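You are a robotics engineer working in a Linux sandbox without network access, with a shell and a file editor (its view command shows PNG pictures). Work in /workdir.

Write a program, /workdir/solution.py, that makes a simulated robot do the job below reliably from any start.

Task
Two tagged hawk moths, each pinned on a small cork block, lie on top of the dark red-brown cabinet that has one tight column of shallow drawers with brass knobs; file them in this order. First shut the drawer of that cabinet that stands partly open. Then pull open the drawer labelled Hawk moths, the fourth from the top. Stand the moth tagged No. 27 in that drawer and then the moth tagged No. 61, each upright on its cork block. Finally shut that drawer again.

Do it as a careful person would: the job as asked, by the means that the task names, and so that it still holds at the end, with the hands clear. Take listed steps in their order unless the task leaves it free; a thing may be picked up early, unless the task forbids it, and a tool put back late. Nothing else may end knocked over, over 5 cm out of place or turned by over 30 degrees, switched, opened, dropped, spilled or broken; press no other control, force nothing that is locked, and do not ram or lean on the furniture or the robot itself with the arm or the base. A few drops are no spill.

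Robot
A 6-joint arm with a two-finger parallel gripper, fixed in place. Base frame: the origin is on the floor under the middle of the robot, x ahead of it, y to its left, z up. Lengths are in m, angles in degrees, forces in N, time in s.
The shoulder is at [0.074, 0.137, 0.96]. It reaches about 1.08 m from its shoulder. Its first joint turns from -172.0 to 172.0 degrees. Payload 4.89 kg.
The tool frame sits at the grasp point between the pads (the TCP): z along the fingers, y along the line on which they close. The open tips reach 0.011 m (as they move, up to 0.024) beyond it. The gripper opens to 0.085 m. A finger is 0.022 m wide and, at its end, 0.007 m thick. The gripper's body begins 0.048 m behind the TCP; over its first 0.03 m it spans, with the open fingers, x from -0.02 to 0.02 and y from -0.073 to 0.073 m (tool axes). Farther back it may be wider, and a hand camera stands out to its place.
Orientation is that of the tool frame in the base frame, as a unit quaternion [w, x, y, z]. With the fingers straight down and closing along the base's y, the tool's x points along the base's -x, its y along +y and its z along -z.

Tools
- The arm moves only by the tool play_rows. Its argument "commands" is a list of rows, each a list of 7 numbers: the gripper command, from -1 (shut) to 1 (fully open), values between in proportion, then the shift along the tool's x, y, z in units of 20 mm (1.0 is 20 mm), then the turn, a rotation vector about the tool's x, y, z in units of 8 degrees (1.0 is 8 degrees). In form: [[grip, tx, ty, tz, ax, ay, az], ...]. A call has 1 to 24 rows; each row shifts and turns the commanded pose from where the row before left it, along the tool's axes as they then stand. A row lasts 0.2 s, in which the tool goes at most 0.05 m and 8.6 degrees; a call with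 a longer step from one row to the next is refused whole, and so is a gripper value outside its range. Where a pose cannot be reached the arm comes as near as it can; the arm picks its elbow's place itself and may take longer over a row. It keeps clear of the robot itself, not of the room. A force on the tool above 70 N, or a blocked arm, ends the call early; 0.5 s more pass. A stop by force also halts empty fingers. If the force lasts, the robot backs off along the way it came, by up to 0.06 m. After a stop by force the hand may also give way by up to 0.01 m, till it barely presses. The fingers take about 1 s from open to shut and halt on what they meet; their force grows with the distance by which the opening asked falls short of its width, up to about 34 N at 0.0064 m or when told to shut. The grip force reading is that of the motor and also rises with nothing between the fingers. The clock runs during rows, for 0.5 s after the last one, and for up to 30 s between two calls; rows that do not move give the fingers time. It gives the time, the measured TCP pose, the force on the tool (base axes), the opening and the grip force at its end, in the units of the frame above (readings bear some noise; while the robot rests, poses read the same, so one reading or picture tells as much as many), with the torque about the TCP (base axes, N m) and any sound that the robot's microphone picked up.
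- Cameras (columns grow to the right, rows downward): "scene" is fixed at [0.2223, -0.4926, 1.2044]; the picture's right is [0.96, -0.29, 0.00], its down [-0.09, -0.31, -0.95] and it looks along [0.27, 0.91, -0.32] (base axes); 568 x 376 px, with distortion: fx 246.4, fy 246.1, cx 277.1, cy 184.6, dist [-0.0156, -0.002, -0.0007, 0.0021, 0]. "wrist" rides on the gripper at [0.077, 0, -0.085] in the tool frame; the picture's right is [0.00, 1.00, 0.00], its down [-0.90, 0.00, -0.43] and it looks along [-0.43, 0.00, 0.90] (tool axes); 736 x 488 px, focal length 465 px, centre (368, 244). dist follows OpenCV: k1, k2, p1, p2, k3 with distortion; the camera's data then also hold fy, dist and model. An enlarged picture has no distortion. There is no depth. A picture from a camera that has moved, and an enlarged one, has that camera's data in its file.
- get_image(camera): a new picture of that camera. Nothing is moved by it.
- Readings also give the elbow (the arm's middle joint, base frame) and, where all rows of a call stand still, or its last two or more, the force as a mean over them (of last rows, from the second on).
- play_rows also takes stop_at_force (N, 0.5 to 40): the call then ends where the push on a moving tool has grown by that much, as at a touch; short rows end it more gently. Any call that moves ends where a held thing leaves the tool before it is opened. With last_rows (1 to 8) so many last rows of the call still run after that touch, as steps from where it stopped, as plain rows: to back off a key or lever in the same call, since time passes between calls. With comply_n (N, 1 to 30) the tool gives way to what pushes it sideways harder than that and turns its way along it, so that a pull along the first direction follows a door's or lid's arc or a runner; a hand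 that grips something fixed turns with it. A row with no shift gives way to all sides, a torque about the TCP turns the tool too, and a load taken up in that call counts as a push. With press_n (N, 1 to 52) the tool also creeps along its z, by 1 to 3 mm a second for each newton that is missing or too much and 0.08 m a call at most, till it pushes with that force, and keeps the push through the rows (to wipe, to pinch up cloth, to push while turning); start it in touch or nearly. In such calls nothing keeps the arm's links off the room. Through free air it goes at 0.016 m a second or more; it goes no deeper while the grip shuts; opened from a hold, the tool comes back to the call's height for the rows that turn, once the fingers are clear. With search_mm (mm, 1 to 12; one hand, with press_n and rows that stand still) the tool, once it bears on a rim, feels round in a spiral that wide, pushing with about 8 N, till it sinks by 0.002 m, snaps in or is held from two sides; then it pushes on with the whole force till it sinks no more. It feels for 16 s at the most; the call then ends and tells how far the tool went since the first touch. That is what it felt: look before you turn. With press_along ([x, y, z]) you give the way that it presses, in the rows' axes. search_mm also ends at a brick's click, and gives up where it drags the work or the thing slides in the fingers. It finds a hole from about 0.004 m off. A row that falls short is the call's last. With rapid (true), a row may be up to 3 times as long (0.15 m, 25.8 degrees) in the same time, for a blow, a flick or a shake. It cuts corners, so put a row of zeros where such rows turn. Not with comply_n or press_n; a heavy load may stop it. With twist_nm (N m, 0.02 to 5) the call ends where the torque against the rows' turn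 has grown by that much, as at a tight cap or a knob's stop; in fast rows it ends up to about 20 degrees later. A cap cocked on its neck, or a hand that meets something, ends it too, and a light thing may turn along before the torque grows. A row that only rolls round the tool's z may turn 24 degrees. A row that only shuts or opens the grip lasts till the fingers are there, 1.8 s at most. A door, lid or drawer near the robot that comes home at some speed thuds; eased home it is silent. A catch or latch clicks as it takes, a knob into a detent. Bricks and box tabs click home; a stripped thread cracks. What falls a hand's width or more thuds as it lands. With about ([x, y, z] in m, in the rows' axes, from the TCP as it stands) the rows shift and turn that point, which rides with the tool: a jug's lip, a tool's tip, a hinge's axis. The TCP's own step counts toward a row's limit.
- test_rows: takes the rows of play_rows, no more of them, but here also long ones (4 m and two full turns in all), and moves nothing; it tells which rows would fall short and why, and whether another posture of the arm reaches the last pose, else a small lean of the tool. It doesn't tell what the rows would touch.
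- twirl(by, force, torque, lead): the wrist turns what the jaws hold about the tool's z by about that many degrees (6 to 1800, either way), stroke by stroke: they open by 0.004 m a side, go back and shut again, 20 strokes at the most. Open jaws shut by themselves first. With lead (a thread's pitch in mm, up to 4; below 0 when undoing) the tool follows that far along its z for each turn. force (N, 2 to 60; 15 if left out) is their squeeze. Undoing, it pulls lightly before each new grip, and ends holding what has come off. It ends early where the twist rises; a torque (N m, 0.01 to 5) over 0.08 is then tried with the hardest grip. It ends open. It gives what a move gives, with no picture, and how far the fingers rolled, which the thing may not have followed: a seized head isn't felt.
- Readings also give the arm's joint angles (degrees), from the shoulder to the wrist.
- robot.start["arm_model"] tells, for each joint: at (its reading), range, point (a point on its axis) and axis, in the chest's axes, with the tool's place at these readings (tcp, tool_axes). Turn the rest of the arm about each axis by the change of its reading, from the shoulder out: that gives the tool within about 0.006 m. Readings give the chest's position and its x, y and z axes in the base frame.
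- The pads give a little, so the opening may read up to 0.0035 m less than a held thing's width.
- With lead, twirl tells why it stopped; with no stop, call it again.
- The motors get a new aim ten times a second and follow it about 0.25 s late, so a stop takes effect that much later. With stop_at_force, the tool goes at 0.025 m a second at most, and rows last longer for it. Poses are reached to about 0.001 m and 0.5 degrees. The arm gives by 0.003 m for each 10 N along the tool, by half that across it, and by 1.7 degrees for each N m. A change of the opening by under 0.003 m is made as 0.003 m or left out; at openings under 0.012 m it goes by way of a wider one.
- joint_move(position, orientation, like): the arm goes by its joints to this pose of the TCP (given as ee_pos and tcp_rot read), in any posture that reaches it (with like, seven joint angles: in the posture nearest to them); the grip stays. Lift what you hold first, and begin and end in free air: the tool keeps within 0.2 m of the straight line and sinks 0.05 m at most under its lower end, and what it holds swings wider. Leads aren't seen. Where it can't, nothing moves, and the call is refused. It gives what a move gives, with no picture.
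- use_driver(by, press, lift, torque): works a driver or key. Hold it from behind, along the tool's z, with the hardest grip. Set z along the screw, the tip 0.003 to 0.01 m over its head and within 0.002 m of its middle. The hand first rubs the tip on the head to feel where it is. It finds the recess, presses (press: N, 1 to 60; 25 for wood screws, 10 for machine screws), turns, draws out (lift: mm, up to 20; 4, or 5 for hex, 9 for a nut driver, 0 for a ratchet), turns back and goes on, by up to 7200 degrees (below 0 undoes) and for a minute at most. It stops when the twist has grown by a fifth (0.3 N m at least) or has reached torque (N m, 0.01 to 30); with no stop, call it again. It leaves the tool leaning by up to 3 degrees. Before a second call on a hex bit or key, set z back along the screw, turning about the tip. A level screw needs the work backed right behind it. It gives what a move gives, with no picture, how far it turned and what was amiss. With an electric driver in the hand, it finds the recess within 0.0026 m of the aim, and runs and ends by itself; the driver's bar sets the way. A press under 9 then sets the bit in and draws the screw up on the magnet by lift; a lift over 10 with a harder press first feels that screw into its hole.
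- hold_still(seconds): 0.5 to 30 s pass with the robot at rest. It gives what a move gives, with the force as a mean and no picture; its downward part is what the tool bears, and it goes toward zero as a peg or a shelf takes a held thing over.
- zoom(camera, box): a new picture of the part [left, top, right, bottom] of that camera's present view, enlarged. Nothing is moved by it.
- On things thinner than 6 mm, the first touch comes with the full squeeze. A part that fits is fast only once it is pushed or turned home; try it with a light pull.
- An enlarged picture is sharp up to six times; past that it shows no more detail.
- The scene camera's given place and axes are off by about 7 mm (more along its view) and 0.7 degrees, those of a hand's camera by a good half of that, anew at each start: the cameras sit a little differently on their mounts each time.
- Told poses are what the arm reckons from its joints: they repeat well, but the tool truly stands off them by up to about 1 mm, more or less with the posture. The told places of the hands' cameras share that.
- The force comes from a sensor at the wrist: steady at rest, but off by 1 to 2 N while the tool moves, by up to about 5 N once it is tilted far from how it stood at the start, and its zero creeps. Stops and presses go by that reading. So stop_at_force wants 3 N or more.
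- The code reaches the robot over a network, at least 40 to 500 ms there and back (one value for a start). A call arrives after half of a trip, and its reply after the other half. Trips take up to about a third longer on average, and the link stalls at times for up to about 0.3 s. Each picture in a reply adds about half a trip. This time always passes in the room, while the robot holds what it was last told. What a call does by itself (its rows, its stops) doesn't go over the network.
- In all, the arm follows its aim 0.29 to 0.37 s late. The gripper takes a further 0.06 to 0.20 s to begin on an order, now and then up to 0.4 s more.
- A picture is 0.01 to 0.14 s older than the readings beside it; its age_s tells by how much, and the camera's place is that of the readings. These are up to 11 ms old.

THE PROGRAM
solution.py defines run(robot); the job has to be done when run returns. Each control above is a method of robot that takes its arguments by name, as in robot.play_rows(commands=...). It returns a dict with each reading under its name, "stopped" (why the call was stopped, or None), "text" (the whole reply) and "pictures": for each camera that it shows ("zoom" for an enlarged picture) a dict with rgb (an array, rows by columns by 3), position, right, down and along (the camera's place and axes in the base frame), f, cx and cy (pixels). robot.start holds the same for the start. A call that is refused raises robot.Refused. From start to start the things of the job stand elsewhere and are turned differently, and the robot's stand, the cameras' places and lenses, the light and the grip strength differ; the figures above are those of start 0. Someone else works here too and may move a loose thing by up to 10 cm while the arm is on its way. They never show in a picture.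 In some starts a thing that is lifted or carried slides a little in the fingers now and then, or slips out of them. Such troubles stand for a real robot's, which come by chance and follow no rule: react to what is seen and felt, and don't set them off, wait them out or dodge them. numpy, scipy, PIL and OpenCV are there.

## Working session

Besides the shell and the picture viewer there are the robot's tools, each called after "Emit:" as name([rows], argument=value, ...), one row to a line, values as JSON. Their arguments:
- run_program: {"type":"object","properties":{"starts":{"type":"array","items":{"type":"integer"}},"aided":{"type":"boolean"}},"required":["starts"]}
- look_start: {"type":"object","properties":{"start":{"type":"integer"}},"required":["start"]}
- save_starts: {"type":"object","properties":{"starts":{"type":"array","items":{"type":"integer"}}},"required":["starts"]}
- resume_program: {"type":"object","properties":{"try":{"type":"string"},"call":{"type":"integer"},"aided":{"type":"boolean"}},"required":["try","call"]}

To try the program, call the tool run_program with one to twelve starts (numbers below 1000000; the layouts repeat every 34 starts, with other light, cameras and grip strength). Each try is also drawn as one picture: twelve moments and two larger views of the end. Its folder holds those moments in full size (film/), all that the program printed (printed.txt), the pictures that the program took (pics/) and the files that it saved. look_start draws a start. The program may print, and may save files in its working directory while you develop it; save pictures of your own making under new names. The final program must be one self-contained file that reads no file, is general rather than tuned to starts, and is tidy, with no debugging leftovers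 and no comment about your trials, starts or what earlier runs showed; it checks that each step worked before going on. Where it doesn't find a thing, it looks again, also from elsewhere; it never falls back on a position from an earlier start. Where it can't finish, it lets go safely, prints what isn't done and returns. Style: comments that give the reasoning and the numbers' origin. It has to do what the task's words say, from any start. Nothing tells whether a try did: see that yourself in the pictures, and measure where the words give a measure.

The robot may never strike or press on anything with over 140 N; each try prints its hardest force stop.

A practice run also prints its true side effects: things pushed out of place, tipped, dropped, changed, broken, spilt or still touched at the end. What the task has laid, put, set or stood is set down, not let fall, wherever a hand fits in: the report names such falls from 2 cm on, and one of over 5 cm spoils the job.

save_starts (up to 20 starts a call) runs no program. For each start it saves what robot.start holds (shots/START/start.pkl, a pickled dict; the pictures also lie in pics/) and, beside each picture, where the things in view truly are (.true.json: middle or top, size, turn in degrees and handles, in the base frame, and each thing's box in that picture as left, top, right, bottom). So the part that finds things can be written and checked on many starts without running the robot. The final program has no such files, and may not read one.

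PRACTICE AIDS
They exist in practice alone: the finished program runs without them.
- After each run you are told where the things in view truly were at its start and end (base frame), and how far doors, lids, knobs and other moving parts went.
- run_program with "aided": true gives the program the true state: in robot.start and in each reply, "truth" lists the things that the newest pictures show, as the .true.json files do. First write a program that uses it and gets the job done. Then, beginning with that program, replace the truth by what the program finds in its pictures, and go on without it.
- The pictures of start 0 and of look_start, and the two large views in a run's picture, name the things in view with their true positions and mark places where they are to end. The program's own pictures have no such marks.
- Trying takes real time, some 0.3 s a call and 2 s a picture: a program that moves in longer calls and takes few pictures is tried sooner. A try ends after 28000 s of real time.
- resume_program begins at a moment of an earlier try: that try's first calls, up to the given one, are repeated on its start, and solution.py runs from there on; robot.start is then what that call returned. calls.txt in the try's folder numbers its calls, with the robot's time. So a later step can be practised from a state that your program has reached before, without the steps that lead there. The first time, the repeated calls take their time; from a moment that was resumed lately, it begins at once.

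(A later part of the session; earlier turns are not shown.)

```bash
cd /workdir; ls; ls dev dev/src runs; wc -l dev/src/*.py; cat dev/build.sh; cat dev/devhooks.py; cat dev/src/a_head.py
```

```text
dev
pics
runs
shots
solution.py
start0
dev:
all.py
base.py
build.sh
cal.pkl
collect1.py
data.py
devhooks.py
e1.py
e2.py
m_scene_0.png
m_scene_1.png
m_scene_2.png
m_wrist_0.png
m_wrist_1.png
m_wrist_2.png
m_wrist_3.png
mont.py
o1.txt
o2.txt
offline.py
sheet.py
src
summ.py
t.png
t1.py
t10.py
t11.py
t12.py
t13.py
t14.py
t15.py
t16.py
t17.py
t18.py
t2.png
t2.py
t3.py
t4.py
t5.py
t6.py
t7.py
t8.py
t9.py
tags.pkl
util.py

dev/src:
a_head.py
b_model.py
c_arm.py
d_plan.py
e_view.py
f_see.py
g_job.py

runs:
003_start0
004_start0
005_start0
005_start5
006_start36
006_start42
006_start43
006_start47
006_start48
006_start56
006_start58
006_start62
006_start63
006_start64
006_start65
006_start66
   91 dev/src/a_head.py
  207 dev/src/b_model.py
  138 dev/src/c_arm.py
  251 dev/src/d_plan.py
   45 dev/src/e_view.py
  285 dev/src/f_see.py
  378 dev/src/g_job.py
 1395 total
#!/bin/sh
# build.sh dev|final
cd /workdir/dev
if [ "$1" = final ]; then cat src/[a-z]_*.py | grep -v '^ *DEV\.' > ../solution.py; else cat src/[a-z]_*.py devhooks.py > ../solution.py; fi
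python3 -m py_compile ../solution.py && wc -l ../solution.py; rm -rf ../__pycache__


class Dev:
    def __init__(s): s.f=None; s.n=0
    def note(s,*a):
        if s.f is None: s.f=open('notes.txt','w')
        print(*a,file=s.f,flush=True)
    def frame(s,job):
        s.note('frame',list(job.placing.round(5)),list(job.mount.round(5)))
    def blocks(s,what,job,blocks):
        s.note(what,len(blocks),' '.join('(%.0f %.0f %.0f)'%(b.foot[0]*1000,b.foot[1]*1000,b.yaw) for b in blocks))
DEV=Dev()
_view0=Job._view
def _view(self,picture):
    import sys,json
    v=_view0(self,picture)
    names=[]; f=sys._getframe(1)
    while f is not None and len(names)<6: names.append(f.f_code.co_name); f=f.f_back
    with open('views.jsonl','a') as o: print(json.dumps(dict(what=[n for n in names if n not in('picture','look','look_from')][0],by=names,rot=v.tool_rot.tolist(),origin=self.body.origin.tolist(),axes=self.body.axes.tolist(),mount=self.mount.tolist(),t=self.arm.reading['t'],openings=self.openings.tolist())),file=o)
    DEV.note('  view',DEV.n,[n for n in names if n not in('picture','look','look_from')][0],'t',self.arm.reading['t'],v.eye.round(2)); DEV.n+=1
    return v
Job._view=_view
"""File two pinned hawk moths in the fourth drawer of the insect cabinet.

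The hand camera finds the cabinet by its column of labels.  From then on all
places are in the cabinet's frame: the origin is on the floor under the shut
knobs, x runs along the front toward the labels, y points out of the front and
z up.  Lengths are in m, forces in N and angles in degrees unless marked.
"""
import itertools
from collections import namedtuple
from functools import partial

import cv2
import numpy as np
from scipy.optimize import least_squares
from scipy.spatial.transform import Rotation

ALONG, OUT, UP = np.eye(3)

# The cabinet, measured in rectified pictures of its front and top.
TOP_Z = 0.888
HALF_WIDTH = 0.28
FRONT_Y, BACK_Y = -0.019, -0.465
DRAWER_Z = 0.839 - 0.066 * np.arange(12)    # middle of each front, from the top
TRAVEL = 0.346                              # how far a drawer can come out
LABEL_AT = np.array([0.157, -0.0184, 0.0033])   # a label's middle, from its drawer's knob
LABEL_SIZE = (0.077, 0.024)
KNOB_RADIUS = 0.011                         # its head is centred on y = 0
INSIDE_X, INSIDE_Y = 0.256, -0.034          # inner side walls, inner front wall
FLOOR_DROP, RIM_RISE = 0.027, 0.032         # a drawer's floor and rim from DRAWER_Z

# A specimen, measured in enlarged pictures.  Its own x runs from wing tip to wing
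# tip, its y toward the head; the tag is on the block's face under the tail.
BLOCK = np.array([0.056, 0.048, 0.012])
WING_Z, PIN_Z = 0.022, 0.034                # above the block's foot

# The job.
HAWK_MOTHS = 3                              # the fourth drawer from the top
TAG_ORDER = ("27", "61")

# The hand camera's place and its right, down and view axes in the tool frame.
CAMERA_AT = np.array([0.077, 0.0, -0.085])
CAMERA_AXES = np.array([[0.0, -0.9025, -0.4308], [1.0, 0.0, 0.0], [0.0, -0.4308, 0.9025]])
FULL_GAP = 0.085


class Trouble(Exception):
    """A step did not work out."""


# ---------------------------------------------------------------- geometry

def unit(v):
    v = np.asarray(v, float)
    return v / np.linalg.norm(v, axis=-1, keepdims=True)


def dot(a, b):
    return np.sum(a * b, axis=-1)


def wrap(angle):
    return (angle + 180.0) % 360.0 - 180.0


def turn_about(axis, angle):
    """Rotation matrices for one angle or for a list of them."""
    return Rotation.from_rotvec(np.radians(angle)[..., None] * axis).as_matrix()


def angle_between(rot_a, rot_b):
    return np.degrees(Rotation.from_matrix(np.swapaxes(rot_a, -1, -2) @ rot_b).magnitude())


def tool_axes(fingers, closing):
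    """Tool orientations from the fingers' direction and the line they close on."""
    return np.stack([np.cross(closing, fingers), closing, fingers], axis=-1)


def combinations(*choices):
    """All combinations of the choices, as one array for each kind of choice."""
    return [a.ravel() for a in np.meshgrid(*choices, indexing="ij")]


def straight(pos_a, rot_a, pos_b, rot_b, step=0.01, turn=3.0):
    """Poses along a straight line, both ends included."""
    spin = Rotation.from_matrix(rot_a.T @ rot_b).as_rotvec()
    count = max(np.linalg.norm(pos_b - pos_a) / step, np.degrees(np.linalg.norm(spin)) / turn, 1)
    share = np.linspace(0, 1, int(np.ceil(count)) + 1)[:, None]
    return pos_a + share * (pos_b - pos_a), rot_a @ Rotation.from_rotvec(share * spin).as_matrix()
```

```bash
cd /workdir; cat dev/src/b_model.py dev/src/c_arm.py
```

```text
# ---------------------------------------------------------------- the robot's body

def tip_reach(gap):
    """How far the finger tips reach past the TCP: 0.011 open and 0.024 shut.

    In between they swing on the gripper's 0.057 m links."""
    return 0.011 + 0.92 * (np.sqrt(0.0571 ** 2 - (gap / 2 - 0.005) ** 2) - 0.043)


def hand_balls(gap):
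    """Balls (x, y, z, radius) in the tool frame that cover the fingers, and the rest."""
    half, tip, share = gap / 2, tip_reach(gap), gap / FULL_GAP
    fingers, body = [], []
    for side in (-1, 1):
        fingers += [(x, side * (half + 0.004), tip - 0.004, 0.0045) for x in (-0.007, 0, 0.007)]
        fingers += [(x, side * (half + 0.007), tip - back, 0.0075)
                    for x in (-0.005, 0.005) for back in (0.013, 0.023, 0.033)]
        knuckle = np.array([0, side * (half + 0.020), tip - 0.048, 0.013])
        crank = np.array([0, side * (0.052 + 0.004 * share), -0.060 - 0.026 * share, 0.013])
        body += list(np.linspace(knuckle, crank, 4))
        body += [(x, side * (0.5 * half + 0.012), -0.056, 0.015) for x in (-0.007, 0.007)]
        body.append((0, side * 0.018, -0.077, 0.027))
    body += [(0, 0, z, 0.040) for z in (-0.112, -0.13, -0.148, -0.166)]
    # The camera, its strut, and the connector box opposite.
    body += [(0.079, 0, -0.096, 0.022), (0.052, 0, -0.112, 0.011), (-0.042, 0, -0.10, 0.024)]
    return np.array(fingers), np.array(body)


def box(x0, x1, y0, y1, z0, z1):
    """An obstacle as middle, half sizes and turn about the vertical."""
    return np.array([x0 + x1, y0 + y1, z0 + z1, x1 - x0, y1 - y0, z1 - z0, 0]) / 2


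def box_distances(points, boxes):
    """Distance from each point to each box, below zero inside; boxes are the last axis."""
    boxes = np.asarray(boxes, np.float32)
    dx, dy, dz = (points[..., i, None].astype(np.float32) - boxes[:, i] for i in range(3))
    cos, sin = np.cos(np.radians(boxes[:, 6])), np.sin(np.radians(boxes[:, 6]))
    a = np.abs(cos * dx + sin * dy) - boxes[:, 3]
    b = np.abs(cos * dy - sin * dx) - boxes[:, 4]
    c = np.abs(dz) - boxes[:, 5]
    outside = np.sqrt(np.maximum(a, 0) ** 2 + np.maximum(b, 0) ** 2 + np.maximum(c, 0) ** 2)
    return outside + np.minimum(np.maximum(np.maximum(a, b), c), 0)


class Body:
    """The arm's kinematics and its distance from things.

    Joints are base, shoulder, elbow and the three of the wrist.  The arm stays in
    the posture it starts in (elbow up, wrist not flipped), where each tool pose has
    one solution.  Poses are in the work frame, given by origin and axes."""

    # In the base frame, from the scene camera's pictures: plate, column, foot, and
    # the camera mast in three pieces.
    STAND = np.array([box(-0.14, 0.175, -0.14, 0.135, 0.74, 0.80), box(-0.08, 0.08, -0.08, 0.08, 0, 0.74),
                      box(-0.01, 0.13, -0.07, 0.07, 0.80, 1.03)])
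    MAST = np.array([box(-0.115, -0.06, -0.18, -0.10, 0.8, 1.1), box(-0.115, -0.065, -0.205, -0.13, 1.1, 1.58),
                     box(-0.09, 0.0, -0.21, -0.15, 1.49, 1.58)])

    def __init__(self, start):
        model = start["arm_model"]
        real = [i for i, axis in enumerate(model["axis"]) if any(axis)]
        point = np.array(model["point"])[real] + start["chest position"]
        axis = np.array(model["axis"])[real]
        self.pivot = np.array([*point[0, :2], point[1, 2]])
        self.shoulder_side, self.elbow_side, self.wrist_side = (point[[1, 2, 4]] - self.pivot) @ axis[1]
        self.upper, self.fore = np.linalg.norm(np.cross(point[2:4] - point[1:3], axis[1]), axis=1)
        self.wrist = abs((point[5] - point[4]) @ axis[4])
        self.hand = (np.add(model["tcp"], start["chest position"]) - point[4]) @ axis[5]
        # Stay some degrees inside the joints' ranges, and away from the stretched
        # elbow and the straight wrist, where small moves need fast joints.
        self.low, self.high = (np.array(model["range"])[real] + [7, -7]).T
        self.low[4], self.high[4] = 20, 160
        self.origin, self.axes = np.zeros(3), np.eye(3)

    def _links(self, joints):
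        """Shoulder, elbow, both wrist joints, wrist centre, TCP and tool axes (base frame)."""
        base, shoulder, elbow, bend, swing, roll = np.radians(joints).T[..., None]
        ahead, side = np.cos(base) * ALONG + np.sin(base) * OUT, np.cos(base) * OUT - np.sin(base) * ALONG
        top = self.pivot + self.upper * (np.sin(shoulder) * ahead + np.cos(shoulder) * UP)
        end = top + self.fore * (np.sin(shoulder + elbow) * ahead + np.cos(shoulder + elbow) * UP)
        pitch = shoulder + elbow - bend
        link = np.cos(pitch) * ahead - np.sin(pitch) * UP
        fingers = np.cos(swing) * side + np.sin(swing) * np.cross(side, link)
        x_axis = -np.cos(roll) * link - np.sin(roll) * np.cross(fingers, link)
        centre = end + self.wrist_side * side + self.wrist * link
        points = (self.pivot + self.shoulder_side * side, top + self.shoulder_side * side,
                  top + self.elbow_side * side, end + self.elbow_side * side,
                  end + self.wrist_side * side, centre, centre + self.hand * fingers)
        return points, tool_axes(fingers, np.cross(fingers, x_axis))

    def pose(self, joints):
        points, rot = self._links(joints)
        return (points[-1] - self.origin) @ self.axes, self.axes.T @ rot

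    def joints(self, pos, rot):
        """Joint angles for tool poses; NaN where the arm is too short."""
        pos, rot = pos @ self.axes.T + self.origin, self.axes @ rot
        fingers = rot[..., 2]
        centre = pos - self.hand * fingers - self.pivot
        with np.errstate(invalid="ignore"):
            base = (np.arctan2(centre[..., 1], centre[..., 0])
                    - np.arcsin(self.wrist_side / np.hypot(centre[..., 0], centre[..., 1])))
            ahead = np.stack([np.cos(base), np.sin(base), 0 * base], axis=-1)
            side = np.cross(UP, ahead)
            link = unit(np.cross(fingers, side))
            end = centre - self.wrist * link
            far, high = dot(end, ahead), end[..., 2]
            elbow = np.arccos((far ** 2 + high ** 2 - self.upper ** 2 - self.fore ** 2)
                              / (2 * self.upper * self.fore))
            shoulder = np.arctan2(far, high) - np.arctan2(self.fore * np.sin(elbow),
                                                          self.upper + self.fore * np.cos(elbow))
            bend = shoulder + elbow - np.arctan2(-link[..., 2], dot(link, ahead))
            swing = np.arccos(np.clip(dot(fingers, side), -1, 1))
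            roll = np.arctan2(dot(link, rot[..., 1]), -dot(link, rot[..., 0]))
        bend = (bend + np.pi / 2) % (2 * np.pi) - np.pi / 2
        return np.degrees(np.stack([base, shoulder, elbow, bend, swing, roll], axis=-1))

    def slack(self, joints):
        """Degrees left to the nearest limit of any joint; below zero if out of reach."""
        return np.nan_to_num(np.minimum(joints - self.low, self.high - joints).min(axis=-1), nan=-99.0)

    def clearance(self, joints, gap, obstacles, touching=(), load=None):
        """Least distance of arm and hand from the obstacles and the robot, per posture.

        The fingers and the load (balls in the tool frame) may come up to the
        obstacles named in touching.  A posture out of reach gets -1."""
        joints = np.atleast_2d(joints)
        fingers, body = hand_balls(gap)
        if load is not None:
            fingers = np.vstack([fingers, load])
        result = np.full(len(joints), -1.0)
        valid = np.flatnonzero(self.slack(joints) >= 0)
        for chunk in np.array_split(valid, len(valid) // 200 + 1):
            if len(chunk):
                result[chunk] = self._clearance(joints[chunk], fingers, body, obstacles, touching)
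        return result

    def _clearance(self, joints, fingers, body, obstacles, touching):
        (shoulder, top, elbow, end, wrist, centre, tcp), rot = self._links(joints)
        # Each link as a row of balls: ends, count, radius, overhang at both ends.
        rows = ((shoulder, top, 8, 0.066, 0), (elbow, elbow + 0.2 * (end - elbow), 2, 0.062, 0),
                (elbow, end, 11, 0.045, 0), (end, wrist, 5, 0.044, 0.15), (wrist, centre, 4, 0.044, 0.15),
                (centre, centre + 0.15 * (tcp - centre), 3, 0.042, 0.5))
        balls = np.concatenate([a[:, None] + np.linspace(-over, 1 + over, count)[:, None] * (b - a)[:, None]
                                for a, b, count, _, over in rows]
                               + [tcp[:, None] + np.vstack([body, fingers])[:, :3] @ np.swapaxes(rot, 1, 2)], axis=1)
        radii = np.concatenate([np.full(row[2], row[3]) for row in rows] + [body[:, 3], fingers[:, 3]])
        arm = sum(row[2] for row in rows[:3])
        hand = sum(row[2] for row in rows)
        bulk = slice(hand, hand + len(body))
        apart = np.linalg.norm(balls[:, :arm, None] - balls[:, None, bulk], axis=-1)
        gaps = [apart - radii[:arm, None] - radii[bulk],
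                box_distances(balls[:, arm:], self.STAND) - radii[arm:, None] - 0.015,
                box_distances(balls, self.MAST) - radii[:, None] + 0.02]
        if obstacles:
            room = box_distances((balls - self.origin) @ self.axes, list(obstacles.values())) - radii[:, None]
            room[:, :hand] -= 0.004     # the links' shapes are known less well than the hand's
            room[:, -len(fingers):, [name in touching for name in obstacles]] = 1
            gaps.append(room)
        return np.min([g.min(axis=(1, 2)) for g in gaps], axis=0)


# ---------------------------------------------------------------- the room

# What stands on and around the cabinet, in its frame, from triangulated pictures.
FURNITURE = {
    "cabinet": box(-HALF_WIDTH, HALF_WIDTH, BACK_Y, FRONT_Y, 0, TOP_Z),
    "chamber": box(-0.131, 0.171, -0.33, -0.116, TOP_Z, 1.069),
    "chamber door": box(-0.055, 0.171, -0.12, -0.110, TOP_Z, 1.069),
    "chamber handle": box(-0.050, -0.036, -0.12, -0.076, 0.931, 1.034),
    "chamber switch": box(-0.098, -0.082, -0.12, -0.086, 0.932, 0.962),
    "oak cabinet": box(-1.2, -0.295, -0.46, -0.045, 0, 0.876),
    "oak knobs": box(-1.2, -0.36, -0.05, -0.015, 0, 0.81),
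    "microscope foot": box(-0.595, -0.405, -0.335, -0.125, 0.876, 0.915),
    "microscope head": box(-0.56, -0.465, -0.335, -0.165, 0.876, 1.11),
    "microscope screen": box(-0.59, -0.41, -0.335, -0.275, 1.11, 1.24),
    "bell jar": box(-1.2, -0.80, -0.46, -0.15, 0.876, 1.2),
    "back wall": box(-2, 1, -1, -0.47, 0, 2.5),
    "back shelves": box(-1.2, 0.4, -0.5, -0.28, 1.34, 2.5),
    "shelf bracket": box(0.15, 0.22, -0.5, -0.32, 1.2, 1.36),
    "side wall": box(0.32, 1, -1, 2, 0, 2.5),
    "wall case": box(0.25, 0.4, 0.11, 0.61, 1.22, 1.8),
    "side shelves": box(0.12, 0.4, 0.72, 2, 1.22, 2.5),
    "bench": box(-0.58, 0.4, 0.76, 2, 0, 0.83),
    "things on the bench": box(-0.26, 0.4, 0.76, 2, 0.83, 1.11),
    "stool": box(-0.10, 0.30, 0.34, 0.72, 0, 0.48),
    # Someone may move the moths, so the arm keeps off all the places they could be in.
    "loose things": box(-0.30, 0.30, BACK_Y, FRONT_Y + 0.02, TOP_Z, TOP_Z + PIN_Z),
}


def cabinet_obstacles(openings):
    """The furniture with the knobs and with the drawers as far out as given."""
    things = dict(FURNITURE)
    for index, (z, out) in enumerate(zip(DRAWER_Z, openings)):
        things["knob", index] = box(-KNOB_RADIUS, KNOB_RADIUS, FRONT_Y + out, out + 0.006,
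                                    z - KNOB_RADIUS, z + KNOB_RADIUS)
        if out > 0.005:
            low, floor, rim, side = z - RIM_RISE, z - FLOOR_DROP, z + RIM_RISE, INSIDE_X + 0.011
            things["front", index] = box(-side, side, INSIDE_Y + out, FRONT_Y + out, low, rim)
            things["floor", index] = box(-side, side, FRONT_Y, FRONT_Y + out, low, floor)
            things["left", index] = box(INSIDE_X, side, FRONT_Y, FRONT_Y + out, low, rim)
            things["right", index] = box(-side, -INSIDE_X, FRONT_Y, FRONT_Y + out, low, rim)
    return things


# ---------------------------------------------------------------- moving

class Arm:
    """Moves the tool by rows and knows where it is, in the work frame."""

    def __init__(self, robot):
        self.robot, self.body = robot, Body(robot.start)
        self.reading = robot.start
        self.grip = 1.0
        self.aim = self._told_pose()        # the commanded pose, which rows go on from
        self.random = np.random.default_rng(0)

    def _told_pose(self):
        w, x, y, z = self.reading["tcp_rot"]
        return np.array(self.reading["ee_pos"]), Rotation.from_quat([x, y, z, w]).as_matrix()

    def _to_work(self, pos, rot):
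        return (pos - self.body.origin) @ self.body.axes, self.body.axes.T @ rot

    def pose(self):
        return self._to_work(*self._told_pose())

    def aimed_pose(self):
        return self._to_work(*self.aim)

    def joints(self):
        return np.delete(self.reading["joint angles"], 2)       # the third is no joint

    def force(self):
        return np.array(self.reading["ft_force"]) @ self.body.axes

    def gap(self):
        return self.reading["finger_gap"]

    def set_gap(self, gap):
        self.grip = float(np.clip(2 * gap / FULL_GAP - 1, -1, 1))
        self.reading = self.robot.play_rows(commands=[[self.grip, 0, 0, 0, 0, 0, 0]])

    def rest(self, seconds=0.5):
        self.reading = self.robot.hold_still(seconds=seconds)

    def _rows(self, positions, rots):
        """Rows from the commanded pose through poses, and these poses in the base frame."""
        pos = np.vstack([self.aim[0], positions @ self.body.axes.T + self.body.origin])
        rot = np.concatenate([self.aim[1][None], self.body.axes @ rots])
        shifts = np.einsum("nij,ni->nj", rot[:-1], np.diff(pos, axis=0)) / 0.02
        turns = Rotation.from_matrix(np.swapaxes(rot[:-1], 1, 2) @ rot[1:]).as_rotvec(degrees=True) / 8
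        return np.column_stack([np.full(len(shifts), self.grip), shifts, turns]).tolist(), pos, rot

    def follow(self, positions, rots, **options):
        """Go through poses, one a row.  Gives the reason if the move ended early."""
        for first in range(0, len(positions), 24):
            rows, pos, rot = self._rows(positions[first:first + 24], rots[first:first + 24])
            self.reading = self.robot.play_rows(commands=rows, **options)
            if self.reading["stopped"]:
                self.aim = self._told_pose()
                return self.reading["stopped"]
            self.aim = pos[-1], rot[-1]
        return None

    def line(self, pos, rot=None, speed=0.12, **options):
        """Go straight, at a speed in m/s.  Gives the reason if the move ended early."""
        start, start_rot = self.aimed_pose()
        positions, rots = straight(start, start_rot, pos, start_rot if rot is None else rot, 0.2 * speed, 6.0)
        return self.follow(positions[1:], rots[1:], **options)

    def shift(self, by, speed=0.12, **options):
        return self.line(self.aimed_pose()[0] + by, speed=speed, **options)

    def settle(self, pos, rot):
        """In free air, take out what is left of the error, down to the arm's own 1 mm."""
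        for _ in range(2):
            now, now_rot = self.pose()
            if np.linalg.norm(now - pos) < 0.001 and angle_between(now_rot, rot) < 0.5:
                return
            self.aim = self._told_pose()
            self.line(pos, rot)

    def go(self, goal, obstacles):
        """Go to a posture by a way that is clear of the obstacles."""
        for _ in range(3):
            way = self._route(goal, obstacles)
            if way is None:
                continue
            # A row may go 0.05 m and 8.6 degrees; stay a fifth below that.
            stopped = None
            for start, end in zip(way, way[1:]):
                pos, rot = self.body.pose(np.linspace(start, end, 21))
                count = 20 * max(np.linalg.norm(np.diff(pos, axis=0), axis=1).max() / 0.036,
                                 angle_between(rot[:-1], rot[1:]).max() / 6.5, np.abs(end - start).max() / 140)
                stopped = stopped or self.follow(*self.body.pose(np.linspace(start, end, int(count) + 2)[1:]))
            if not stopped and np.abs(self.joints() - goal).max() < 10:
                return
            print("A move ended early:", stopped)
            self.aim = self._told_pose()
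        raise Trouble("found no clear way for the arm")

    def _route(self, goal, obstacles):
        """Postures from here to the goal with free straight lines between them, or None.

        Two random trees grow toward each other; then corners are cut."""
        body, gap = self.body, self.gap()
        start = np.clip(self.joints(), body.low, body.high)
        ends = np.array([start, goal])
        at_ends = body.clearance(ends, gap, obstacles) - 0.002

        def free(a, b):
            # Keep 0.02 m for the corners that the lagging arm cuts; less near a tight end.
            joints = np.linspace(a, b, int(np.abs(b - a).max() / 1.5) + 2)
            away = np.abs(joints[:, None] - ends).max(axis=2)
            need = np.minimum(0.02, (at_ends + 0.0006 * away).min(axis=1))
            return bool(np.all(body.clearance(joints, gap, obstacles) >= need))

        way = [start, goal] if free(start, goal) else None
        trees = [[start]], [[goal]]         # each node is kept as the whole way to it
        for attempt in range(600):
            if way:
                break
            grown, other = trees[attempt % 2], trees[1 - attempt % 2]
            spread = 15 + attempt / 12
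            target = start + self.random.random() * (goal - start) + self.random.normal(0, spread, 6)
            branch = min(grown, key=lambda nodes: np.linalg.norm(nodes[-1] - target))
            step = np.clip(target, body.low + 1, body.high - 1) - branch[-1]
            node = branch[-1] + step * min(1, self.random.uniform(8, 40) / np.abs(step).max())
            if free(branch[-1], node):
                grown.append(branch + [node])
                facing = min(other, key=lambda nodes: np.linalg.norm(nodes[-1] - node))
                if free(node, facing[-1]):
                    way = (grown[-1] + facing[::-1])[::-1 if attempt % 2 else 1]
        if way is None:
            return None
        short = [0]
        while short[-1] < len(way) - 1:
            short.append(next((i for i in range(len(way) - 1, short[-1] + 1, -1)
                               if free(way[short[-1]], way[i])), short[-1] + 1))
        return [way[i] for i in short]
```

```bash
cd /workdir; cat dev/src/d_plan.py dev/src/e_view.py
```

```text
# ---------------------------------------------------------------- choosing poses

Block = namedtuple("Block", "foot yaw")             # middle of its underside; its turn
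Stroke = namedtuple("Stroke", "pos rot")            # TCP pose with the drawer shut
Grasp = namedtuple("Grasp", "width gap before pos rot squared")
Transfer = namedtuple("Transfer", "grasp way back_off spot")

HOVER = 0.012       # a way ends this far over its spot; the rest is done by feel
LET_GO = 0.016      # how much the fingers open to leave a block


def block_axes(block):
    return turn_about(UP, block.yaw)


def block_obstacle(block):
    return np.array([*(block.foot + UP * PIN_Z / 2), *BLOCK[:2] / 2, PIN_Z / 2, block.yaw])


def block_balls():
    """Balls (x, y, z, radius) in a specimen's own frame that cover it."""
    xs, ys = combinations([-0.022, 0, 0.022], [-0.018, 0, 0.018])
    return np.array([(x, y, 0.006, 0.0085) for x, y in zip(xs, ys)] + [(0, 0, WING_Z, PIN_Z - WING_Z)])


def strain(body, joints, clearance):
    """Cost of postures for coming near things or near the joints' limits."""
    return 60 * np.maximum(0.025 - clearance, 0) + 0.04 * np.maximum(15 - body.slack(joints), 0)


def in_line_of_sight(eyes, points, obstacles):
    """For each eye: whether nothing stands between it and the points."""
    share = np.linspace(0.03, 0.95, 40)[:, None, None, None]
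    rays = points + share * (eyes[:, None] - points)
    return box_distances(rays, list(obstacles.values())).min(axis=(0, 2, 3)) > 0


def plan_view(arm, obstacles, points, eyes, costs, roll=None):
    """The best posture for seeing the points from one of the eyes, or None.

    The points must lie in the picture and beside or above the open fingers.  A roll,
    if given, is the wanted turn of the picture; 0 has it upside down."""
    eye, rolls, tip, pan = combinations(np.arange(len(eyes)), np.arange(-180, 180, 20.0), [-14, 0, 14], [-20, 0, 20])
    ahead = unit(points.mean(axis=0) - eyes)[eye]
    right = unit(np.cross(UP - 0.01 * OUT, ahead))
    camera = np.stack([right, np.cross(ahead, right), ahead], axis=-1)
    camera = camera @ turn_about(UP, rolls) @ turn_about(ALONG, tip) @ turn_about(OUT, pan)
    seen = (points - eyes[eye, None]) @ camera
    across, down = np.abs(seen[..., 0]) / seen[..., 2], seen[..., 1] / seen[..., 2]
    framed = ((across < 0.72) & (np.abs(down) < 0.46) & ((down < 0.12) | (across < 0.27))).all(axis=1)
    rot = camera @ CAMERA_AXES.T
    joints = arm.body.joints(eyes[eye] - rot @ CAMERA_AT, rot)
    cost = costs[eye] + 0.003 * np.abs(joints - arm.joints()).max(axis=1) + 0.004 * np.hypot(tip, pan)
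    if roll is not None:
        cost += 0.015 * np.abs(wrap(rolls - roll))
    usable = np.flatnonzero(framed & (arm.body.slack(joints) > 1))
    for batch in np.array_split(usable[np.argsort(cost[usable])], len(usable) // 400 + 1):
        clearance = arm.body.clearance(joints[batch], FULL_GAP, obstacles)
        total = np.where(clearance > 0.012, cost[batch] + strain(arm.body, joints[batch], clearance), np.inf)
        if np.isfinite(total).any():
            return joints[batch[np.argmin(total)]]
    return None


def eyes_around(middle, distances, bearings, heights):
    """Places around a point: bearing 0 is along x, height is the angle over the level."""
    distance, bearing, height = combinations(distances, np.radians(bearings), np.radians(heights))
    way = np.stack([np.cos(height) * np.cos(bearing), np.cos(height) * np.sin(bearing), np.sin(height)], axis=-1)
    return middle + distance[:, None] * way


def best_stroke(arm, index, openings, span, pos, rot, gap, cost):
    """Of TCP poses for a shut drawer, the best that can ride with it over the span."""
    alive, worst = np.arange(len(pos)), np.zeros(len(pos))
    touching = ("cabinet", ("front", index), ("knob", index))
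    states = [(span[0], -0.05 * rot[:, :, 2]), (span[1], -0.05 * rot[:, :, 2])]
    states += [(out, 0) for out in np.linspace(*span, 7)]
    for out, backed_off in states:
        state = np.array(openings, float)
        state[index] = out
        joints = arm.body.joints((pos + out * OUT + backed_off)[alive], rot[alive])
        clearance = arm.body.clearance(joints, gap, cabinet_obstacles(state), touching)
        worst[alive] = np.maximum(worst[alive], strain(arm.body, joints, clearance))
        alive = alive[(clearance > 0.006) & (arm.body.slack(joints) > 1)]
    for i in alive[np.argsort((cost + worst)[alive])]:
        joints = arm.body.joints(pos[i] + np.linspace(*span, 20)[:, None] * OUT, rot[i])
        if np.abs(np.diff(joints, axis=0)).max() < 15:
            return Stroke(pos[i], rot[i])
    return None


def plan_push(arm, index, openings, span):
    """Shut finger tips on the drawer's front, beside the knob."""
    x, yaw, pitch, roll = combinations([-0.05, 0.05], np.arange(-45, 46, 15.0), np.arange(0, 61, 10.0),
                                       np.arange(0, 360, 30.0))
    rot = turn_about(UP, yaw) @ turn_about(ALONG, 90 + pitch) @ turn_about(UP, roll)
    tip = tip_reach(0)
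    pos = x[:, None] * ALONG + DRAWER_Z[index] * UP - tip * rot[:, :, 2]
    # The two tips together are 0.022 by 0.015 m; their foremost corner meets the front.
    pos[:, 1] = FRONT_Y + np.abs(rot[:, 1]) @ [0.011, 0.0075, tip]
    slant = np.degrees(np.arccos(np.minimum(-rot[:, 1, 2], 1)))
    travel = np.abs(arm.body.joints(pos + span[0] * OUT, rot) - arm.joints()).max(axis=1)
    cost = (slant / 50) ** 2 + 0.004 * travel
    keep = slant < 63
    return best_stroke(arm, index, openings, span, pos[keep], rot[keep], 0.0, cost[keep])


def plan_pull(arm, index, openings, span, gap):
    """Pads on the rim of the knob's head: they close at a right angle to its stem."""
    roll, slant = combinations(np.arange(0, 360, 10.0), np.arange(-60, 61, 5.0))
    rot = turn_about(OUT, roll) @ turn_about(ALONG, 90.0) @ turn_about(OUT, slant)
    # As deep as leaves 0.004 m between the tips' corner and the drawer's front.
    depth = (-FRONT_Y - 0.004 - 0.011 * np.abs(rot[:, 1, 0])) / -rot[:, 1, 2]
    pos = DRAWER_Z[index] * UP + (depth - tip_reach(2 * KNOB_RADIUS))[:, None] * rot[:, :, 2]
    travel = np.abs(arm.body.joints(pos + span[0] * OUT, rot) - arm.joints()).max(axis=1)
    return best_stroke(arm, index, openings, span, pos, rot, gap, (slant / 50) ** 2 + 0.004 * travel)


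def grasps(body, block, obstacles, support):
    """Ways to take a block by two opposite sides, the best first.

    The fingers close level, and lean about that line where reach or room asks for it."""
    side, skew, lean, slide, spare = combinations([0, 90, 180, 270], np.arange(-28, 29, 7.0), np.arange(-55, 56, 5.0),
                                                  [-0.009, 0, 0.009], [0.009, 0.020])
    width = np.where(side % 180 == 0, BLOCK[1], BLOCK[0])
    # Fingers (0.022 m wide) that come askew need more room; shutting, they square the block.
    askew = np.radians(np.abs(skew))
    gap = np.minimum(np.round((width / np.cos(askew) + 0.022 * np.tan(askew) + spare) / 0.003) * 0.003, FULL_GAP)
    level = turn_about(UP, block.yaw + side + skew)
    rot = level @ turn_about(OUT, 180 + lean)
    # The tips' lowest corner ends 0.002 m over the support; the part of the pads
    # that is beside the block is centred on it.
    x, back = combinations(np.linspace(-0.011, 0.011, 9), np.linspace(0, 0.02, 11))
    pad = x[:, None] * rot[:, None, :, 0] + (tip_reach(width)[:, None] - back)[..., None] * rot[:, None, :, 2]
    height = 0.002 - pad[..., 2].min(axis=1)
    beside = (pad[..., 2] + height[:, None] < BLOCK[2])[..., None]
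    pos = block.foot + slide[:, None] * level[:, :, 0] - (pad * beside).sum(axis=1) / beside.sum(axis=1)
    pos[:, 2] = block.foot[2] + height
    before = pos + 0.07 * unit(UP - rot[:, :, 2])
    cost = (lean / 45) ** 2 + np.abs(skew) / 14 + 40 * np.abs(slide) + 40 * (0.02 - spare) + 0.15 * (side % 180 > 0)
    for opening in np.unique(gap):
        mine = np.flatnonzero(gap == opening)
        worst = np.zeros(len(mine))
        for share in (0, 0.3, 0.65, 1):
            joints = body.joints(pos[mine] + share * (before - pos)[mine], rot[mine])
            clearance = body.clearance(joints, opening, obstacles, (support,))
            fits = (clearance > 0.003) & (body.slack(joints) > 1)
            mine, worst = mine[fits], np.maximum(worst, strain(body, joints, clearance))[fits]
        failed = np.setdiff1d(np.flatnonzero(gap == opening), mine)
        cost[mine] += worst
        cost[failed] = np.inf
    return [Grasp(width[i], gap[i], before[i], pos[i], rot[i], Block(block.foot, block.yaw + skew[i]))
            for i in np.argsort(cost) if np.isfinite(cost[i])]


class Carry:
    """Level ways for a block in one grasp.  A corner is x, y, z of its foot and its turn."""

    def __init__(self, body, grasp, obstacles):
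        self.body, self.obstacles = body, obstacles
        self.block, self.width, self.pos, self.rot = grasp.squared, grasp.width, grasp.pos, grasp.rot
        balls = block_balls()
        middles = self.block.foot + balls[:, :3] @ block_axes(self.block).T
        self.load = np.column_stack([(middles - self.pos) @ self.rot, balls[:, 3]])

    def poses(self, corners):
        spin = turn_about(UP, corners[:, 3] - self.block.yaw)
        return corners[:, :3] + spin @ (self.pos - self.block.foot), spin @ self.rot

    @staticmethod
    def steps(corners):
        """0.018 m and 5 degrees a row: slow enough for the arm to keep to the corners."""
        corners = np.array(corners)
        legs = np.diff(corners, axis=0)
        counts = np.maximum(np.linalg.norm(legs[:, :3], axis=1) / 0.018, np.abs(legs[:, 3]) / 5).astype(int) + 2
        return np.vstack([corners[:1]] + [np.linspace(a, b, n)[1:] for a, b, n in zip(corners, corners[1:], counts)])

    def clear(self, corners, end, support):
        """Whether the way is free; the margin grows with the distance from its tight end."""
        way = self.steps(corners)
        joints = self.body.joints(*self.poses(way))
        if self.body.slack(joints).min() < 1 or np.abs(np.diff(joints, axis=0)).max(initial=0) > 14:
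            return False
        away = np.linalg.norm(way[:, :3] - end, axis=1)
        need = np.minimum(0.003 + 0.12 * np.maximum(away - 0.04, 0), 0.012)
        return bool(np.all(self.body.clearance(joints, self.width, self.obstacles, support, self.load) >= need))

    def exits(self, support):
        """Ways from the block's place to free air in front of the cabinet, low ones first."""
        x, y, z = self.block.foot
        for high, aside, out in itertools.product((0.02, PIN_Z + 0.02), (0, -0.04, 0.04), (0.07, 0.14)):
            if support != "cabinet":
                high += FLOOR_DROP + RIM_RISE
            for way in ([(x, y, z + high)], [(x, y, z + 0.01), (x + aside, y + 0.03, z + high)]):
                corners = [(*point, self.block.yaw) for point in [*way, (x + aside, max(out, y), z + high)]]
                if self.clear(corners, self.block.foot, (support,)):
                    yield corners
                    break

    def entry(self, start, spot, support):
        """Corners from a place in free air to just over the spot, or None."""
        x, y, z = spot.foot
        over = z + (PIN_Z + 0.02 if support == "cabinet" else FLOOR_DROP + RIM_RISE + 0.02)
        turn = wrap(spot.yaw - start[3])
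        for yaw in (start[3] + turn, start[3] + turn - np.copysign(360, turn)):
            for way in ([], [(*start[:3], yaw)], [(x, max(y, start[1]) + 0.05, over + 0.05, yaw)],
                        [(x, max(y, start[1]) + 0.05, over + 0.05, start[3])]):
                corners = [*way, (x, y, over, yaw), (x, y, z + HOVER, yaw)]
                if abs(yaw - start[3]) < 270 and self.clear([start, *corners], spot.foot, ()):
                    return corners
        return None


def plan_transfer(body, block, support, spots, spot_support, obstacles):
    """A grasp, a way and a spot that suit each other, or None.

    Spots are rows of x, y, z, turn and cost; obstacles do not include the block."""
    for grasp in grasps(body, block, obstacles, support)[:80]:
        carry = Carry(body, grasp, obstacles)
        exits = list(itertools.islice(carry.exits(support), 2))
        if not exits:
            continue
        ends, end_rots = carry.poses(spots)
        backs = 0.07 * unit(UP - end_rots[:, :, 2])
        alive, cost = np.arange(len(spots)), spots[:, 4] + 0.001 * np.abs(wrap(spots[:, 3] - block.yaw))
        for share in (0, 0.5, 1):
            joints = body.joints((ends + share * backs)[alive], end_rots[alive])
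            clearance = body.clearance(joints, grasp.width + LET_GO, obstacles, (spot_support,))
            cost[alive] += strain(body, joints, clearance) / 2
            alive = alive[(clearance > 0.006) & (body.slack(joints) > 1)]
        for i, leave in itertools.product(alive[np.argsort(cost[alive])][:30:5], exits):
            spot = Block(spots[i, :3], spots[i, 3])
            arrive = carry.entry(leave[-1], spot, spot_support)
            if arrive is not None:
                way = carry.poses(carry.steps([(*block.foot, grasp.squared.yaw), *leave, *arrive]))
                return Transfer(grasp, way, backs[i], spot)
    return None


def free_spots(xs, ys, z, yaws, yaw_costs, obstacles, support):
    """Places for a block as rows of x, y, z, turn and cost; roomy ones cost least."""
    x, y, turn = combinations(xs, ys, np.arange(len(yaws)))
    feet = np.column_stack([x, y, np.full(len(x), z)])
    balls = block_balls()
    outline = feet[:, None] + balls[:, :3] @ np.swapaxes(turn_about(UP, yaws[turn]), 1, 2)
    others = [thing for name, thing in obstacles.items() if name != support]
    room = (box_distances(outline, others) - balls[:, 3:]).min(axis=(1, 2))
    cost = yaw_costs[turn] + 110 * np.maximum(0.028 - room, 0)
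    return np.column_stack([feet, yaws[turn], cost])[room > 0.006]




# ---------------------------------------------------------------- pictures

class View:
    """A picture of the hand camera.  place() puts it in a frame."""

    def __init__(self, picture, tool_rot):
        self.rgb = np.asarray(picture["rgb"], np.float32)
        self.focal = picture["f"]
        self.centre = np.array([picture["cx"], picture["cy"]]) - 0.5      # pixels' middles are whole numbers
        self.tool_rot = tool_rot
        self.told_eye = np.array(picture["position"])
        self.told_axes = np.column_stack([picture[name] for name in ("right", "down", "along")])
        self.place(np.zeros(3), np.eye(3), np.zeros(6))

    def place(self, origin, axes, mount):
        """The mount is how the camera sits off its told place: shift and turn in tool axes."""
        turn = Rotation.from_rotvec(self.tool_rot @ mount[3:], degrees=True).as_matrix()
        self.eye = (self.told_eye + self.tool_rot @ mount[:3] - origin) @ axes
        self.axes = axes.T @ turn @ self.told_axes
        return self

    def project(self, points):
        seen = (points - self.eye) @ self.axes
        return self.centre + self.focal * seen[..., :2] / np.maximum(seen[..., 2:], 1e-6)

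    def rays(self, pixels):
        flat = (pixels - self.centre) / self.focal
        return np.concatenate([flat, np.ones_like(flat[..., :1])], axis=-1) @ self.axes.T

    def at_height(self, pixels, z):
        rays = self.rays(pixels)
        return self.eye + rays * ((z - self.eye[2]) / rays[..., 2])[..., None]

    def colours(self, points):
        """The picture's colours at a two-dimensional array of points; black outside it."""
        pixels = np.clip(self.project(points), -9, 9999).astype(np.float32)
        return cv2.remap(self.rgb, pixels[..., 0], pixels[..., 1], cv2.INTER_LINEAR)


def sheet(middle, right, down, size, step):
    """Points of a flat patch, laid out like a picture."""
    a, b = (step * (np.arange(n) - (n - 1) / 2) for n in np.round(np.divide(size, step)).astype(int))
    return middle + a[None, :, None] * right + b[:, None, None] * down
```

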